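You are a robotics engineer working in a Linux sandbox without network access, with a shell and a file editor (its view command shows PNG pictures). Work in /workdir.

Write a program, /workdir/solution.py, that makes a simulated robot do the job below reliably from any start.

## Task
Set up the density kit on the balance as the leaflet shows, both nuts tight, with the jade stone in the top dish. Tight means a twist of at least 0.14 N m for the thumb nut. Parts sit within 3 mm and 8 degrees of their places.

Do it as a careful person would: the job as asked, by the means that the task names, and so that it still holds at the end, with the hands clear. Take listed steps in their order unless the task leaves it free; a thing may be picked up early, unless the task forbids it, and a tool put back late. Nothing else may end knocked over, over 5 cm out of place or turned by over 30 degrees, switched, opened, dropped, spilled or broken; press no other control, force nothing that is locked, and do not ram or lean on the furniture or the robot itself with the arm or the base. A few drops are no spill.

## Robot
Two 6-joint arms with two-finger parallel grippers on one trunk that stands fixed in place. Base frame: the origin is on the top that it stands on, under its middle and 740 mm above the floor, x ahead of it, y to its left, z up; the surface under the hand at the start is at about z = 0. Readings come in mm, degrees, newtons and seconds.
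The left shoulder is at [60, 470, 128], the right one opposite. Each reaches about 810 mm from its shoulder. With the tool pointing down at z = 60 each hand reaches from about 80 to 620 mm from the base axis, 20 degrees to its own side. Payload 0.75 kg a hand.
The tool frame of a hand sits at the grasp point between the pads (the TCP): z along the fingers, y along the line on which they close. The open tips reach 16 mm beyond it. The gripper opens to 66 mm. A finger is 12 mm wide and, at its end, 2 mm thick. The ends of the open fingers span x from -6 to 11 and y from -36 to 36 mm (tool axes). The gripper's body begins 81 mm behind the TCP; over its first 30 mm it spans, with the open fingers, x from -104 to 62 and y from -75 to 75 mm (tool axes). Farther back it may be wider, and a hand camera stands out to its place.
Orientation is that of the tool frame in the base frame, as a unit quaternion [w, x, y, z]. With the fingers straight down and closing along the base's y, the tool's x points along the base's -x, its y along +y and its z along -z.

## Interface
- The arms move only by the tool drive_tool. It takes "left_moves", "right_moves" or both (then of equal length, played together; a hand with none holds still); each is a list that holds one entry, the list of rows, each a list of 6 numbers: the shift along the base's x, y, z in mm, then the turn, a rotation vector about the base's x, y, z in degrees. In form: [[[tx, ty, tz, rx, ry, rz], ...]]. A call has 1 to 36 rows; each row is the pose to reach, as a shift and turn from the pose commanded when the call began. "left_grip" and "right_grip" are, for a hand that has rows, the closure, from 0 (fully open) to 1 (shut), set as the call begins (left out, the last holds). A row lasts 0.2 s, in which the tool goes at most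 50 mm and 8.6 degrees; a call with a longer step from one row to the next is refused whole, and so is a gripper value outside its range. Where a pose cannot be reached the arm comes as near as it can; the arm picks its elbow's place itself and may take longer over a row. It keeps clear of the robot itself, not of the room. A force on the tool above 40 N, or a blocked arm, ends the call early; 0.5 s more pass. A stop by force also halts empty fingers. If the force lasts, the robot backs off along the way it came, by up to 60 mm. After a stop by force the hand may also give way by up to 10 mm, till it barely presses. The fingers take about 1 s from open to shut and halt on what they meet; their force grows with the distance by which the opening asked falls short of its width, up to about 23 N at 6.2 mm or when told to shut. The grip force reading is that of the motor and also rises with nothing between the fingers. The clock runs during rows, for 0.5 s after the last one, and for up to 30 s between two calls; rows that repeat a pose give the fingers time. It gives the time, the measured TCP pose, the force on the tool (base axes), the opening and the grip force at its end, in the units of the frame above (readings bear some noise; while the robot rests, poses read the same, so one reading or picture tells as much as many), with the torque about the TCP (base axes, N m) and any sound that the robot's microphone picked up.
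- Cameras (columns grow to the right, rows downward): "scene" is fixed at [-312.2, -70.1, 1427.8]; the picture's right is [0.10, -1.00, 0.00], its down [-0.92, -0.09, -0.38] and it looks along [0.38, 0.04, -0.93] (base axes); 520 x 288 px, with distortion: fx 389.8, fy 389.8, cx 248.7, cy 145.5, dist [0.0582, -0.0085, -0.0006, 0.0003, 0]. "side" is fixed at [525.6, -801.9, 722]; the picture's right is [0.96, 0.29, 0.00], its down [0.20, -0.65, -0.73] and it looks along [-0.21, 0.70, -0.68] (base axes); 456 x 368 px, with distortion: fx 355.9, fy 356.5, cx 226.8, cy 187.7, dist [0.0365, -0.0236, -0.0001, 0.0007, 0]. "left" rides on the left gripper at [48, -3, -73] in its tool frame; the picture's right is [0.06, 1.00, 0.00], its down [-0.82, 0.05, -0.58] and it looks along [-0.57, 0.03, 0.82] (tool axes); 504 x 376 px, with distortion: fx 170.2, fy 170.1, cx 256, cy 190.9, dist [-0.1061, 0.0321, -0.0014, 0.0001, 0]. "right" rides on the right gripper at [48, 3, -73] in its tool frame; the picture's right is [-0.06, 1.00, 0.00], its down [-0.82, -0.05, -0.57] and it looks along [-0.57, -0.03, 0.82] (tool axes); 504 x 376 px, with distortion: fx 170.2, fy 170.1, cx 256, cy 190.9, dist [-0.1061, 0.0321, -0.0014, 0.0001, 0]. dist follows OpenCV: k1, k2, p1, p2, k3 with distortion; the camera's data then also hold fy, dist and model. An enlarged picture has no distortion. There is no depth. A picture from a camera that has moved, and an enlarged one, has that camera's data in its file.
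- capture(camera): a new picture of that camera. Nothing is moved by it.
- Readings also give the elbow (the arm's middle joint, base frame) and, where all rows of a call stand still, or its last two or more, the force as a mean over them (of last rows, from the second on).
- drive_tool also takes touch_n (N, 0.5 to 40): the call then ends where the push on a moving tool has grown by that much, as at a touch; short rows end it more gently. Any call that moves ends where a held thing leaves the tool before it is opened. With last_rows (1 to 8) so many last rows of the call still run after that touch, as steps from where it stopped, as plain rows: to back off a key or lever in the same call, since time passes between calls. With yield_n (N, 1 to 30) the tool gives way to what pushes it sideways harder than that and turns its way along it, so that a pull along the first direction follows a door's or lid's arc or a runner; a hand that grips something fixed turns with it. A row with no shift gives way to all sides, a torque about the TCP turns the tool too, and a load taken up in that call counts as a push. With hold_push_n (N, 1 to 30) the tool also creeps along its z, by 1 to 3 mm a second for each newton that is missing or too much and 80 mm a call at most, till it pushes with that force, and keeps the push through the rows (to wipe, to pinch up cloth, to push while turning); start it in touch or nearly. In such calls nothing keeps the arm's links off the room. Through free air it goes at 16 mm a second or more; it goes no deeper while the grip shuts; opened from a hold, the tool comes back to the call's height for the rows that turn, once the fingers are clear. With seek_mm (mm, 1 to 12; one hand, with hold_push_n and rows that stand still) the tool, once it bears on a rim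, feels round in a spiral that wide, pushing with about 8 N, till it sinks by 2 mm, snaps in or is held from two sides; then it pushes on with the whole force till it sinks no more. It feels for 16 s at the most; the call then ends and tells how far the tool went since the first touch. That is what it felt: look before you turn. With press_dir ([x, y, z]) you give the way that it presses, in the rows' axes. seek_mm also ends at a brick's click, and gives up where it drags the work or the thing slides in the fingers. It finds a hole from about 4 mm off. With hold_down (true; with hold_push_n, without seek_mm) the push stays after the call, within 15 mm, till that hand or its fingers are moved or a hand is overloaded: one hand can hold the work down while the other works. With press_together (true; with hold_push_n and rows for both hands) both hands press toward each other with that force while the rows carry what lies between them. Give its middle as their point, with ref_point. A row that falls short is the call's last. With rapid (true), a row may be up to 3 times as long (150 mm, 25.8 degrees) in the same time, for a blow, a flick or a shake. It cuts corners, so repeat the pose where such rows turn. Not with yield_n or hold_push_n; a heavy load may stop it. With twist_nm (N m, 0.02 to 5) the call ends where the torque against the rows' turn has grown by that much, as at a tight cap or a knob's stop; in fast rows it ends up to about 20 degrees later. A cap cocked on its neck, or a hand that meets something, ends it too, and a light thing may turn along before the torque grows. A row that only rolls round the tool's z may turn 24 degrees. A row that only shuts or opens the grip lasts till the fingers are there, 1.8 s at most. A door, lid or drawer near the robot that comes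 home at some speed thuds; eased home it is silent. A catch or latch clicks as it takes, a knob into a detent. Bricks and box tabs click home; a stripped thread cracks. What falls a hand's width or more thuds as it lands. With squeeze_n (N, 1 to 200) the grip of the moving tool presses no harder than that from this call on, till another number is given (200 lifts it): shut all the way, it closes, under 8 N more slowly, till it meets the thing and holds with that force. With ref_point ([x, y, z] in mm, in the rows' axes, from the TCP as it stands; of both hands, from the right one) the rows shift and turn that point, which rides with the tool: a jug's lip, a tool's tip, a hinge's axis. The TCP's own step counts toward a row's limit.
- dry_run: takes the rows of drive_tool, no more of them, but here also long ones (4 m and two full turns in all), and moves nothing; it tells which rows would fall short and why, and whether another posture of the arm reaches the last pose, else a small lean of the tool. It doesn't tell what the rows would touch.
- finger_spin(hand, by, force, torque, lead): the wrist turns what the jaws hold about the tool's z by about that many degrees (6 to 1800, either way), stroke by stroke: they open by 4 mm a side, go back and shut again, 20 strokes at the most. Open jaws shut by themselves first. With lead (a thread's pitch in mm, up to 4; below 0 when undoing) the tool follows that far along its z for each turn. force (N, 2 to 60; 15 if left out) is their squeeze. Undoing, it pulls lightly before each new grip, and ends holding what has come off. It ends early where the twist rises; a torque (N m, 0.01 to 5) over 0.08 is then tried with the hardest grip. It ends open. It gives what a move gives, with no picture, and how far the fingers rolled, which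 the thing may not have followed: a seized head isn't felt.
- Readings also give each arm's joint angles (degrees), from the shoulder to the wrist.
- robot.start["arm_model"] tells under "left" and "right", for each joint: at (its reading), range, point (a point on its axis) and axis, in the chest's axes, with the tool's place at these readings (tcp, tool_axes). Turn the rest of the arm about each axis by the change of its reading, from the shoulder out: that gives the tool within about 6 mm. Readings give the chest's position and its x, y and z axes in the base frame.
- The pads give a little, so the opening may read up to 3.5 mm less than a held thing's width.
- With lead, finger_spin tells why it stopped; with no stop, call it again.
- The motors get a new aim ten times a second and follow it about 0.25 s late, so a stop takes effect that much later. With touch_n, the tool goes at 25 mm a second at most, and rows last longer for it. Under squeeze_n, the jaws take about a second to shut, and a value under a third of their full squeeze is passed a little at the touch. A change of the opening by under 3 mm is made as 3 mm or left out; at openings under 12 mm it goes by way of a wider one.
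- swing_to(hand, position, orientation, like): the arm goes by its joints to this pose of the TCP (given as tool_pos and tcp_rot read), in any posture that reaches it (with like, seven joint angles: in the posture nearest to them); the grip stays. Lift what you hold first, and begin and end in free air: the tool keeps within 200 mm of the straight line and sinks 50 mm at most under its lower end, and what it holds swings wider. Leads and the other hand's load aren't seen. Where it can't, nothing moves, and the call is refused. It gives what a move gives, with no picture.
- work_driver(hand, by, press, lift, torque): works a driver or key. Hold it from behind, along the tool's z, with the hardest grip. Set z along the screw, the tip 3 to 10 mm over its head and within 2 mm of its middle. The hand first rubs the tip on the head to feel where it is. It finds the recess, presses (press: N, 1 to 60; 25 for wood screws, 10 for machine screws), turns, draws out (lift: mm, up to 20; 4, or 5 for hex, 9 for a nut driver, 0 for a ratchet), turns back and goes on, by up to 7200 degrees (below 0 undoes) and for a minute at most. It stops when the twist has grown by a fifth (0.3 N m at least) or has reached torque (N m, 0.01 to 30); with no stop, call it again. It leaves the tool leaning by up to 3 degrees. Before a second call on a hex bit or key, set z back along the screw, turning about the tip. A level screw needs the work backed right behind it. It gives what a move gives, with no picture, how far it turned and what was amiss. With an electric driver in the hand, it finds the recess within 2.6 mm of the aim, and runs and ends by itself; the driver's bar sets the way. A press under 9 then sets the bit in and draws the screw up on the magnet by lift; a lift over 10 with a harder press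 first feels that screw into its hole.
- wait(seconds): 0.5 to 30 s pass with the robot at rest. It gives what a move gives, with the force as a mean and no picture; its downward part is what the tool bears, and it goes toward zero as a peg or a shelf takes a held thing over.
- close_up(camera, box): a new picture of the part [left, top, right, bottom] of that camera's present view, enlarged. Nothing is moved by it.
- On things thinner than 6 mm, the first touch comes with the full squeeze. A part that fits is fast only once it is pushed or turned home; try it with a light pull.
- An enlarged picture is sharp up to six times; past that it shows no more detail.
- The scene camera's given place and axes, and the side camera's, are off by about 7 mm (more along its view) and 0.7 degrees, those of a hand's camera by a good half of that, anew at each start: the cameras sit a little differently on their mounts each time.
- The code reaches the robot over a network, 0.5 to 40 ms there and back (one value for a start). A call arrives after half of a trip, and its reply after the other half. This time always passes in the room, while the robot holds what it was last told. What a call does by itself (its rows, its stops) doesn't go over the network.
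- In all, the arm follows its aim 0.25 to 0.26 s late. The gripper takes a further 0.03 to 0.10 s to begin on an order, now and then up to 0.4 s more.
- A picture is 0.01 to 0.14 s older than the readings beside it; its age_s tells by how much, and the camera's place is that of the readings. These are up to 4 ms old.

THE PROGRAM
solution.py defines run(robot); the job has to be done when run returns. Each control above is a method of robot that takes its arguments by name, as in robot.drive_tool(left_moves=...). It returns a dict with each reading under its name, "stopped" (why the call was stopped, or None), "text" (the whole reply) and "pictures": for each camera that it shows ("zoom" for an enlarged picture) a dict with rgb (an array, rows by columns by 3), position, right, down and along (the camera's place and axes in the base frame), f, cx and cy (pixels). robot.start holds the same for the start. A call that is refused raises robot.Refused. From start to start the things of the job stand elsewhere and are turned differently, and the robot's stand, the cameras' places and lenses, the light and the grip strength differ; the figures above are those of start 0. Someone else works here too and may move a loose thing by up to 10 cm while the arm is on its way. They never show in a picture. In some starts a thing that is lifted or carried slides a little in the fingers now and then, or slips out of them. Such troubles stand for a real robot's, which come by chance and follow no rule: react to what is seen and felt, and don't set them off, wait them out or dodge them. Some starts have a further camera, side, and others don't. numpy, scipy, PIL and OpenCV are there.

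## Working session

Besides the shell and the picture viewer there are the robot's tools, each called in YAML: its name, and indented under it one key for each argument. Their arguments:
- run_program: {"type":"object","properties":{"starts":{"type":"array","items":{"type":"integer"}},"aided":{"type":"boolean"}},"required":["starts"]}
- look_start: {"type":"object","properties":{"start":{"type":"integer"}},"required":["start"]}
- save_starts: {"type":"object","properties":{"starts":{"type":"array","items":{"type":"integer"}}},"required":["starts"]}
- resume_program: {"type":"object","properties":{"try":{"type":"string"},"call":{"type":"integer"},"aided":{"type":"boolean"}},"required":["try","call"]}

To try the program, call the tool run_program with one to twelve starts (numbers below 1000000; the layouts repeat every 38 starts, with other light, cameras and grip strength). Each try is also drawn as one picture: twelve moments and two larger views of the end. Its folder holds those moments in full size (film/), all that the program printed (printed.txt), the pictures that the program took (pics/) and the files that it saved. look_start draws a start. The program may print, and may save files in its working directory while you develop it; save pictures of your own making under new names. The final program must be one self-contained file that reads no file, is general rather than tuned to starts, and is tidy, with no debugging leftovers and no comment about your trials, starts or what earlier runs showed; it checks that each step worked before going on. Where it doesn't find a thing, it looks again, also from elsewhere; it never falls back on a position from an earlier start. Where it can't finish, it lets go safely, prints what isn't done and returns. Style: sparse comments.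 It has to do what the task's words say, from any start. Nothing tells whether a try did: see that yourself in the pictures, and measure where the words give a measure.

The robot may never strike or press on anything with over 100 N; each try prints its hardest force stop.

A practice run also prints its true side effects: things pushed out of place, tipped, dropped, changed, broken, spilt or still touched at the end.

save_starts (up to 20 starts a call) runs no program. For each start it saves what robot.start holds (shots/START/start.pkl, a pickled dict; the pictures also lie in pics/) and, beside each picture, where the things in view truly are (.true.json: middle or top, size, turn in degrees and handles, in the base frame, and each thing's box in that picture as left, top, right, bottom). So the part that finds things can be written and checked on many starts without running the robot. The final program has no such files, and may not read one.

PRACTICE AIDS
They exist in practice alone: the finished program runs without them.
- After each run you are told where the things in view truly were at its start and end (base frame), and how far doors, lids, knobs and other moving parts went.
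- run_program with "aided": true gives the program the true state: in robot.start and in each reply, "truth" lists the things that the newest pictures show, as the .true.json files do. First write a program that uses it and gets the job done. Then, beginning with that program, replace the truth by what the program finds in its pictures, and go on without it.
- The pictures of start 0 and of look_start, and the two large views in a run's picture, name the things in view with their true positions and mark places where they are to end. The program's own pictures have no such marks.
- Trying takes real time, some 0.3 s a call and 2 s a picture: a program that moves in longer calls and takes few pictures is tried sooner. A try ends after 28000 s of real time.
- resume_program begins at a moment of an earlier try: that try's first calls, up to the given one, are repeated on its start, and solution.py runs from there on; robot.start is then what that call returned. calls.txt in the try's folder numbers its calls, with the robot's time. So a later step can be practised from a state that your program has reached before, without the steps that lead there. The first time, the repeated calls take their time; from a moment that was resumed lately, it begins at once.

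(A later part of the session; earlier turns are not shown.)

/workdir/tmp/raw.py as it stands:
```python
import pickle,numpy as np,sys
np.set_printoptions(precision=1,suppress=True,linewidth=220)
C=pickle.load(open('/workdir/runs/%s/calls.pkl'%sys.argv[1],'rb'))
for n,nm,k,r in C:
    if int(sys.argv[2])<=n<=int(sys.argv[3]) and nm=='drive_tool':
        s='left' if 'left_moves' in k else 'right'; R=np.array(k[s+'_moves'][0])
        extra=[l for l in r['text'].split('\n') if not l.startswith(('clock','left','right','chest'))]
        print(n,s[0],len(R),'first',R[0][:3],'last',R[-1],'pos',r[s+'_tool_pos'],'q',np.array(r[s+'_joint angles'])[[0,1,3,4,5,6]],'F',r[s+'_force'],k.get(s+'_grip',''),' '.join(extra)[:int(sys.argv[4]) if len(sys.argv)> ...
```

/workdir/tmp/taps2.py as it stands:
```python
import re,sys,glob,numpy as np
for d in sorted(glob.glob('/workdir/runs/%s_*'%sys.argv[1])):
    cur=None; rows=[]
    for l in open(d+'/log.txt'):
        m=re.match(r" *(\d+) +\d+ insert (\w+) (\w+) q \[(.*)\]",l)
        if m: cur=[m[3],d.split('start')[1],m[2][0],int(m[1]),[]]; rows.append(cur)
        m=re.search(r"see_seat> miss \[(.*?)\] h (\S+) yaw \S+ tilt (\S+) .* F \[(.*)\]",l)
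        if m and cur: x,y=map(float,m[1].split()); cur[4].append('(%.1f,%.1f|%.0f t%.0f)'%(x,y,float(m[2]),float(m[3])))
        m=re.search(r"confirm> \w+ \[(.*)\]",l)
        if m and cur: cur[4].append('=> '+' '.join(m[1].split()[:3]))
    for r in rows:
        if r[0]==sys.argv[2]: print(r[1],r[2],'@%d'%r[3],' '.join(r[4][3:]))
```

View /workdir/tmp/a.png

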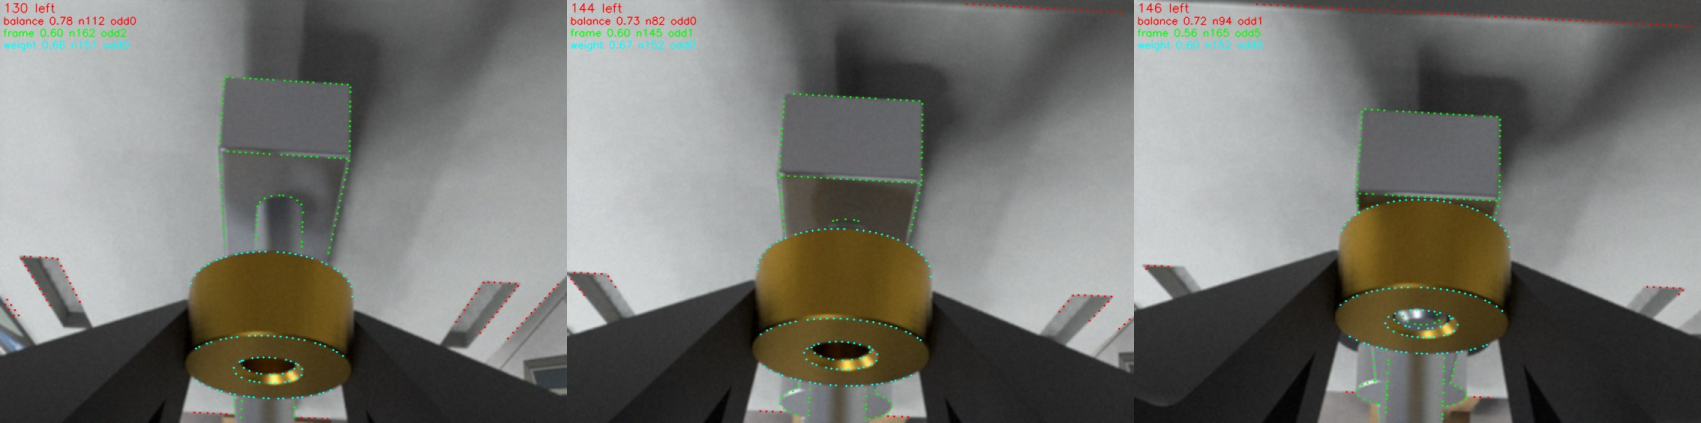

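```bash
cd /workdir && for r in 032 016 015; do python3 tmp/taps2.py $r thermometer | sed 's/ t[0-9])/)/g' | cut -c1-330; done;  python3 tmp/taps2.py 032 bridge | sed 's/ t[0-9])/)/g' | cut -c1-330
```

```text
13 r @2595 (1.7,-0.8|72) (-1.3,-1.6|70) (-0.9,0.7|73) (0.9,-1.5|63) (1.7,-0.1|0) => -0.1 -0.3 -0.1
14 r @637 (-0.3,-0.8|69) (0.0,-0.1|68) (0.3,-0.1|68) (0.1,1.2|68) (-0.6,0.3|68) (-5.3,0.3|69) (-0.1,0.5|72) (0.1,-0.5|63) (-0.2,-0.1|0) => -0.1 -0.5 -0.
15 r @1628 (-1.3,1.3|66) (1.2,-0.8|69) (-0.8,0.5|67) (0.7,-0.2|64) (1.1,-0.3|0) => -0.1 -0.2 0.1
17 r @360 (4.4,-0.3|64) (-2.6,-0.8|71) (-0.6,-0.1|73) (0.8,0.5|68) (0.4,-0.6|66) (1.7,0.7|0) => -0.2 -0.5 0.1
19 r @2115 (3.8,-0.8|63) (-1.6,0.7|74) (-1.9,0.9|69) (-0.1,-0.1|68) (-0.1,-0.6|68) (-0.5,-0.2|68) (-4.6,1.2|70) (-3.1,1.1|70) (2.4,0.7|69) (3.4,-0.4|62) (2.0,0.4|0) => -0.3 0. 0.1
3 r @1196 (4.4,-0.2|64) (-2.0,-0.1|72) (0.0,0.2|71) (-1.1,0.3|68) (0.3,0.2|68) (-0.1,-0.1|68) (-0.5,-0.1|68) (-4.6,-0.1|69) (0.6,0.2|71) (0.8,-0.8|65) (1.2,-0.4|0) => 0.8 -0.1 0.3
4 r @1689 (-0.0,-0.9|65) (-0.2,0.1|1) => 0.2 0.2 0.2
8 r @1790 (0.8,0.2|64) (0.1,-0.0|0) => -0.1 -0.4 0.2
9 r @488 (0.9,0.3|65) (0.9,-0.6|1) => -0.2 -0.1 0.2
12 r @529 (-6.8,-0.9|71) (0.4,0.6|72) (4.5,-0.3|62) (-0.8,-0.3|71) (1.0,0.3|69) (-0.6,-0.8|68) (-5.9,-0.8|69) (-1.4,-0.1|72) (3.4,0.6|63) (-5.3,0.7|72) (0.3,0.4|72) (-1.0,0.8|66) (1.2,-0.2|0) => -0.3 0.3 0.3
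16 r @400 (0.2,0.8|62) (0.1,-0.2|0) => 0.1 -0.1 0.1
3 r @1194 (4.9,-0.7|62) (-0.9,-0.0|73) (-1.1,-0.1|67) (-0.6,0.2|68) (0.3,0.3|68) (0.6,0.6|68) (0.9,-0.6|68) (-0.4,-0.7|69) (0.5,0.3|68) (-0.1,-0.8|68) (-0.8,1.4|68) (1.1,0.2|68) (-0.4,-2.0|68) (0.8,1.8|68) (2.7,-0.5|63) (4.2,-1.1|2) (1.4,0.3|1) (0.6,0.1|1) => 0.4 0.4 0.4
5 r @439 (-1.3,0.3|62) (1.0,-0.9|0) => 0.8 -0.3 0.2
0 r @283 (-0.5,-0.4|68) (0.4,-0.5|68) (0.6,-0.6|68) (-0.3,1.1|68) (-0.1,0.1|68) (-0.7,0.8|70) (-0.4,-0.1|68) (0.5,-0.7|69) (-6.9,-0.1|68) (1.1,2.7|68) (3.6,1.6|68) (-1.4,0.7|62) (-0.4,-0.1|-0) => 0.5 0. -0.2
1 r @346 (-1.4,-0.5|63) (-0.5,-0.6|0) => 0. -0.7 0.
10 r @323 (0.2,0.0|62) (0.1,-0.6|0) => -0.4 -0.1 0.2
11 r @412 (-1.3,-0.3|71) (0.6,-0.5|63) (0.2,0.2|0) => 0.1 -0.5 0.2
18 r @289 (4.8,0.4|64) (-0.9,0.5|71) (-0.0,-0.0|68) (-0.6,0.1|68) (-0.6,-0.7|68) (0.3,0.6|68) (0.1,-0.3|68) (0.9,-0.2|69) (-4.8,0.9|68) (1.6,2.5|70) (0.1,0.6|64) (1.2,1.2|1) => -0.9 -0.4 0.1
2 r @369 (2.8,0.7|62) (0.8,0.9|1) => -0.1 -0. 0.1
6 r @281 (0.0,-0.6|63) (0.8,-0.1|0) => 0.3 -0.6 0.2
7 r @353 (-1.8,0.3|63) (1.3,0.1|0) => -0.4 -0.3 0.1
9 r @301 (-0.1,0.4|64) (0.3,0.4|1) => -0.1 -0.4 0.1
13 r @956 (0.2,2.1|8) (1.2,-1.5|7) (1.2,-0.6|6) (-1.9,-0.1|3) (-1.4,1.7|4) (-0.2,-0.6|7) (0.1,-0.5|1) (-0.1,-0.3|-1) => 0.2 -0.2 -1.3
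14 l @446 (0.4,0.0|2) (-0.0,-0.2|1) => 0. -0.2 -1.5
15 r @277 (0.3,0.5|7) (-1.8,0.7|3) (0.1,-0.0|7) (0.1,-0.3|-0) => -0. -0.4 -1.4
17 l @180 (-0.2,2.2|4) (-0.3,-1.3|9) (0.0,-0.8|1) (0.1,-1.1|-2) => 0.4 -0.3 -1.3
19 r @514 (0.6,1.0|7) (-0.8,0.4|3) (0.8,0.2|-1) => -0.1 -0.1 -1.1
3 l @239 (-0.5,0.1|2) (0.7,0.5|-1) => -0.2 -0. -0.5
4 l @232 (0.0,1.2|0) => 0.1 -0.2 -0.4
8 l @291 (2.1,0.9|7) (0.1,-0.1|7) (-0.2,0.0|4) (0.8,-0.6|4) (-0.8,3.1|4) (-0.7,-0.4|9) (0.7,-0.6|4) (-1.6,1.8|5) (-0.1,3.4|4) (1.1,-1.6|7) (-0.3,-0.3|3) (0.0,2.3|4) (-0.9,-0.8|2) (0.1,-0.4|-0) => 0.2 0. -0.6
9 l @180 (0.3,2.6|7) (-1.3,0.6|8) (0.7,-0.5|1) (0.7,-0.6|-0) => 0.1 -0.2 -1.1
```

```bash
cd /workdir && awk '$1>=1685 && $1<=1760' runs/032_start8/log.txt | grep -v CHECK | cut -c1-130 | head -40; python3 tmp/raw.py 032_start8 1690 1700 | cut -c1-160;  python3 tmp/raw.py 032_start8 1730 1740 | cut -c1-160; awk '$1>=1327 && $1<=1337' runs/032_start4/log.txt | cut -c1-130; python3 tmp/raw.py 032_start4 1328 1338 | cut -c1-160
```

```text
1687  1371 pick right post tilt 20 q [ 57.  -6. 146. -19.  55. -37.]
1690  1379     fit post 0.75 n111 odd 0.5 [ 0.3  -0.25  0.71  0.26  0.05  0.09]
1692  1382     fit post 0.72 n181 odd 0.7 [-0.53 -0.05  0.25  0.09  0.62  0.42]
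1692  1382 settle> True [ 0.11 -0.16  0.75  0.29 -0.02  0.27]
1694  1385     fit post 0.70 n177 odd 3.5 [ 0.61 -0.2   0.46  0.08  0.63  0.21]
1698  1397 settle> True [ 0.38 -0.27  1.07  0.09 -0.41 -0.18]
1698  1397 close_on [ 0.71 -0.23 -0.87  0.33  0.03  0.32]
1699  1399 close_on> width 6.9
1701  1404     CATCH UP post 0.82 -> 0.89 n78 [-3.42  0.05  1.1   0.14  5.05  0.05]
1701  1404     fit post 0.89 n78 odd 0.2 [-1.48  0.    0.2   0.03  1.58  0.04]
1701  1404 put_down [  91.81 -254.25    4.  ]
1703  1409     fit post 0.90 n79 odd 0.1 [-0.45  0.01  0.02 -0.02  0.49 -0.01]
1704  1413 settle> True [ 0.98  0.39  0.51  0.17 -0.05  0.42]
1726  1424 pick right post tilt 0 q [ 81.  -4. 140.  -0.  44.   4.]
1729  1429     fit post 0.74 n117 odd 1.0 [ 0.43 -0.15 -0.15 -0.04  1.99  2.13]
1731  1432     fit post 0.69 n185 odd 0.4 [-0.62 -0.03  0.06 -0.14  0.31  0.93]
1731  1432 settle> True [ 0.39 -0.43 -1.47  0.19 -0.7   0.06]
1733  1435     fit post 0.67 n190 odd 0.2 [ 0.01 -0.09  0.26 -0.02 -0.14 -0.25]
1738  1448 settle> True [ 1.46 -0.03  1.53  0.16 -0.04 -0.19]
1738  1448 close_on [-0.23 -1.38 -1.61 -0.   -0.17  0.18]
1739  1449 close_on> width 6.9
1741  1453     fit post 0.66 n70 odd 10.7 [-1.95 -0.09  3.86 -0.02  1.21 -0.16]
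1741  1453 hand_over [260.97  64.09 333.66]
1744  1461     fit post 0.60 n73 odd 0.4 [-0.64  0.01 -0.04  0.03  0.34  0.09]
1747  1472     CATCH UP post 0.54 -> 0.61 n179 [-0.47 -2.39 -1.24 -0.56 -2.24 -0.51]
1747  1472     fit post 0.62 n177 odd 0.4 [ 0.15  0.1  -0.26 -0.15 -0.19 -0.17]
1749  1476     fit post 0.64 n178 odd 2.2 [ 0.4   0.19 -0.69  0.23 -0.26 -0.25]
1751  1479     fit post 0.68 n181 odd 0.9 [ 0.21  0.29 -0.29 -0.1  -0.22 -0.16]
1753  1482     fit post 0.68 n181 odd 0.6 [ 0.21 -0.18 -0.02  0.06 -0.16 -0.02]
1753  1482 settle> True [-0.48 -0.18  0.44  0.04 -0.07 -0.27]
1753  1482 close_on [-0.25  0.39 -0.46 -0.08 -0.06  0.26]
1754  1484 close_on> width 6.9
1758  1498     fit post 0.67 n107 odd 0.6 [ 0.08 -0.64 -0.28 -0.14 -0.16  0.2 ]
1758  1498 insert left post q [-56.  36.  58. -13.  59.  27.]
1760  1507     fit balance 0.83 n70 odd 0.2 [-0.06  0.39  0.76  0.08  0.06 -0.08]
1760  1507     fit frame 0.76 n156 odd 0.2 [ 0.08 -0.29  0.18 -0.03  0.04  0.04]
1760  1507     fit weight 0.56 n41 odd 0.1 [-0.05 -0.1  -0.01  0.07 -0.1   0.02]
1760  1507     fit weight 0.49 n37 odd 0.1 [-0.19  0.05  0.05 -0.04 -0.04 -0.02]
1760  1507     fit bridge 0.70 n248 odd 1.4 [ 0.11  0.49 -0.44 -0.05  0.01 -0.07]
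1760  1507     fit beaker 0.52 n46 odd 0.1 [ 0.12 -0.07  0.11  0.04 -0.08  0.01]
1691 r 6 first [0.4 0.4 0.7] last [ -0.3   1.5 -19.4   0.2   0.   -0.3] pos [197.0, -360.3, 42.3] q [ 55.8 -10.8 144.1 -16.8  63.5 -39.9] F [1.0, 1.2, 3.6]  
1693 r 6 first [0.6 0.8 1.5] last [  0.2   0.1 -17.3  -0.4  -0.   -0.1] pos [197.5, -360.7, 24.8] q [ 55.8  -7.2 145.3 -17.6  59.5 -38. ] F [1.2, 0.7, 3.1]  
1695 r 6 first [1.  0.3 1.2] last [ 0.2  0.4 -7.7 -0.3 -0.1 -0.1] pos [196.9, -359.4, 18.2] q [ 56.2  -5.9 145.7 -18.   57.8 -36.9] F [0.4, 2.1, 8.6]  
1696 r 10 first [ 3.4  3.7 10.3] last [ 0.3 -0.2 -0.5 -0.1  0.1  0. ] pos [197.7, -359.1, 18.4] q [ 56.1  -5.8 145.6 -18.1  57.7 -36.8] F [-1.1, 3.1, 13.8]  
1697 r 10 first [2.9 3.4 9.9] last [-0.2 -0.5 -0.9 -0.3  0.1  0.1] pos [196.9, -360.3, 18.5] q [ 56.1  -5.6 145.5 -18.   58.2 -37.1] F [-5.5, 0.6, 19.8]  
1698 r 10 first [3.4 3.9 9.7] last [ 0.2 -0.  -1.1  0.  -0.1  0. ] pos [197.7, -360.2, 18.1] q [ 56.2  -5.8 145.7 -18.4  57.9 -36.4] F [-1.6, -0.2, 19.4]  
1699 r 1 first [0. 0. 0.] last [0. 0. 0. 0. 0. 0.] pos [198.1, -360.1, 18.1] q [ 56.2  -5.7 145.7 -18.6  57.8 -36.6] F [-2.6, -1.0, 20.0] 1.0 
1700 r 10 first [3.4 3.9 6.3] last [ 2.6  4.4 52.6  1.5 -0.5 -0.1] pos [197.2, -359.9, 60.7] q [ 56.2 -13.2 142.1 -16.4  68.6 -40.7] F [-1.0, -0.1, -4.8]  
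1730 r 7 first [ 0.4 -1.5 -3.9] last [ -0.1  -1.8 -29.   -2.7   2.7   0.1] pos [100.6, -234.9, 37.4] q [ 78.4  -6.5 137.4   2.7  53.    0.7] F [-0.1, 1.5, 3.6] 
1732 r 5 first [0.4 1.  1.3] last [ -0.1   0.2 -15.9  -0.1   0.8  -0. ] pos [100.1, -234.5, 21.5] q [ 78.   -3.6 138.2   3.7  50.   -0.5] F [0.2, 0.5, 2.0]  
1734 r 6 first [-0.1  1.1  1.4] last [-0.1  0.1 -6.8  0.1 -0.5  0. ] pos [100.8, -234.1, 16.7] q [ 78.   -3.  138.7   3.5  48.4  -0.5] F [0.4, -1.3, 13.5]  
1735 r 10 first [ 4.7  5.7 13.2] last [-0.6 -0.  -0.8  0.   0.2  0.2] pos [99.8, -236.0, 16.8] q [ 78.1  -3.1 139.    3.5  48.5  -0.1] F [0.6, -3.2, 17.3]  
1736 r 10 first [ 5.6  6.7 13. ] last [ 0.4  1.  -1.   0.1  0.1  0. ] pos [99.9, -233.7, 16.6] q [ 78.2  -2.9 138.7   3.5  48.2  -0.1] F [-0.3, -4.4, 26.9]  
1737 r 10 first [ 5.6  5.4 12.7] last [ 0.4 -0.3 -1.2 -0.   0.1  0. ] pos [101.1, -233.6, 16.7] q [ 77.7  -2.9 138.7   3.9  48.2  -0.9] F [-0.5, -6.5, 28.6]  
1738 r 10 first [ 4.9  5.4 13. ] last [-0.4 -0.4 -1.  -0.1 -0.1  0. ] pos [101.8, -234.3, 16.5] q [ 77.8  -3.  138.8   3.5  48.2  -0.4] F [0.9, -8.3, 37.1]  
1739 r 1 first [0. 0. 0.] last [0. 0. 0. 0. 0. 0.] pos [108.4, -235.3, 16.3] q [ 77.2  -3.1 138.9   2.   47.8  -0.1] F [10.5, -8.0, 31.2] 1.0 
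1740 r 9 first [8.8 4.2 9.8] last [ 0.9  6.7 57.2  2.2 -0.6 -0.2] pos [101.2, -232.6, 59.1] q [ 78.2  -9.4 135.1   2.8  57.9   0.8] F [0.7, -1.4, -4.8]  
1327  1078 pick right post tilt 0 q [ 33.  -1. 137.   0.  45.  94.]
1331  1090     fit post 0.67 n149 odd 2.2 [ 1.32 -2.01  0.16  0.2   0.08  0.04]
1333  1093     fit post 0.63 n219 odd 0.5 [-0.57 -0.58  0.13 -0.05  0.21  0.12]
1333  1093 settle> True [-1.53 -0.97 -1.21 -0.11 -0.16  0.28]
1335  1096     fit post 0.63 n217 odd 2.7 [ 0.1   0.   -0.54 -0.05 -0.66 -0.28]
1336  1098 settle> True [ 0.89 -0.64  0.96  0.1  -0.23  0.09]
1336  1098 close_on [-0.99  0.4  -0.97 -0.25 -0.03 -0.09]
1337  1099 close_on> width 6.9
1328 r 1 first [0. 0. 0.] last [0. 0. 0. 0. 0. 0.] pos [347.4, -39.2, 163.5] q [ 55.9  34.4  51.6   1.   94.1 -85.2] F [-5.9, -9.8, -3.7] 0.6060606060606061 
1329 r 23 first [ 0.7 -1.3  3.4] last [ -23.5 -209.1   69.5    0.6    4.6 -141.4] pos [326.7, -242.7, 231.9] q [39.6 -1.7 91.3  1.5 90.5 39.5] F [5.9, 5.2, 3.6]
1330 r 16 first [ -4.9 -10.3  -2.8] last [ -48.4  -81.1 -181.5   -1.4    3.   -60.9] pos [276.0, -326.9, 61.2] q [ 32.3  -8.5 133.7   1.8  55.1  92.2] F [0.3, 0
1332 r 7 first [0.6 1.3 2.1] last [  0.8   2.1 -22.4  -0.2  -0.6   0.4] pos [275.9, -326.3, 37.8] q [ 33.   -5.5 136.    1.1  49.3  92.9] F [0.9, 0.9, 2.2]  
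1334 r 6 first [ 0.9 -0.2  1.7] last [  1.6  -0.3 -15.9   0.1   0.1  -0.5] pos [277.6, -326.5, 21.5] q [ 32.8  -2.6 136.9   1.2  45.7  93. ] F [-0.3, 0.2, 3.3] 
1336 r 5 first [1.2 0.1 1.7] last [ 0.3 -0.5 -6.4  0.3  0.1  0.2] pos [278.5, -326.9, 16.3] q [ 32.3  -2.  137.4   1.9  44.1  91.8] F [0.5, 0.1, 14.3]  
1337 r 1 first [0. 0. 0.] last [0. 0. 0. 0. 0. 0.] pos [276.3, -327.9, 16.2] q [ 32.3  -2.1 137.6   2.   44.5  91.8] F [-4.8, -3.2, 20.9] 1.0 
1338 r 9 first [2.5 1.9 8.4] last [ 3.8  3.5 55.4  1.1 -1.4  0.2] pos [277.4, -326.6, 60.0] q [ 32.3  -8.4 133.8   1.8  54.4  92.1] F [0.4, 0.0, -5.1]  
```

```bash
cd /workdir && ls && wc -l src/*.py && cat build.py && cat ed.py
```

```text
an1.py
an4.py
an5.py
an6.py
an_calls.py
an_dry.py
an_id.py
an_lag.py
an_nut.py
an_nz.py
build.py
cal_data.py
cal_fit.py
calls.py
dev.py
dev_tail.py
ed.py
exp1.py
exp2.py
exp3.py
exp4.py
exp_common.py
lg.sh
m_bal.py
m_fing.py
m_hang.py
m_leaf.py
m_parts.py
m_th.py
main_a.py
main_id.py
main_x.py
mont.py
off.py
pics
plans.py
recs.py
runs
sheet.py
shots
solution.py
src
start0
svy.py
t_ck.py
t_det.py
t_det0.py
t_fall.py
t_mem.py
t_plan.py
t_show.py
t_why.py
tmp
truth.py
v.py
   153 src/a_kin.py
   466 src/b_vision.py
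   238 src/c_models.py
   153 src/d_belief.py
   214 src/e_arm.py
   340 src/f_plan.py
   215 src/g_eyes.py
   745 src/h_job.py
  2524 total
import sys,glob
def core(): return ''.join(open(f).read() for f in sorted(glob.glob('/workdir/src/*.py')))
if __name__=='__main__':
    if sys.argv[1]=='final': src=core()
    else:
        res=repr('/workdir/runs/'+sys.argv[2]) if len(sys.argv)>2 and sys.argv[2]!='-' else 'None'
        src='import faulthandler; faulthandler.dump_traceback_later(9000, exit=True)\n'+core()+open('dev_tail.py').read()+f'\nRESUME={res}\nARGS={sys.argv[3:]!r}\n'+open(sys.argv[1]).read()
    compile(src,'solution.py','exec'); open('/workdir/solution.py','w').write(src); print('built',len(src.split('\n')),'lines')
def sub(f,a,b,n=1):
    f=f if '.' in f else __import__('glob').glob(f'/workdir/src/{f}_*.py')[0]
    s=open(f).read(); assert s.count(a)>=1,(f,a); open(f,'w').write(s.replace(a,b) if n==0 else s.replace(a,b,n))
def between(f,a,b,new):
    """Replace from the text a up to (not including) the text b."""
    f=f if '.' in f else __import__('glob').glob(f'/workdir/src/{f}_*.py')[0]
    s=open(f).read(); i=s.index(a); j=len(s) if b is None else s.index(b,i+1); open(f,'w').write(s[:i]+new+s[j:])
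```

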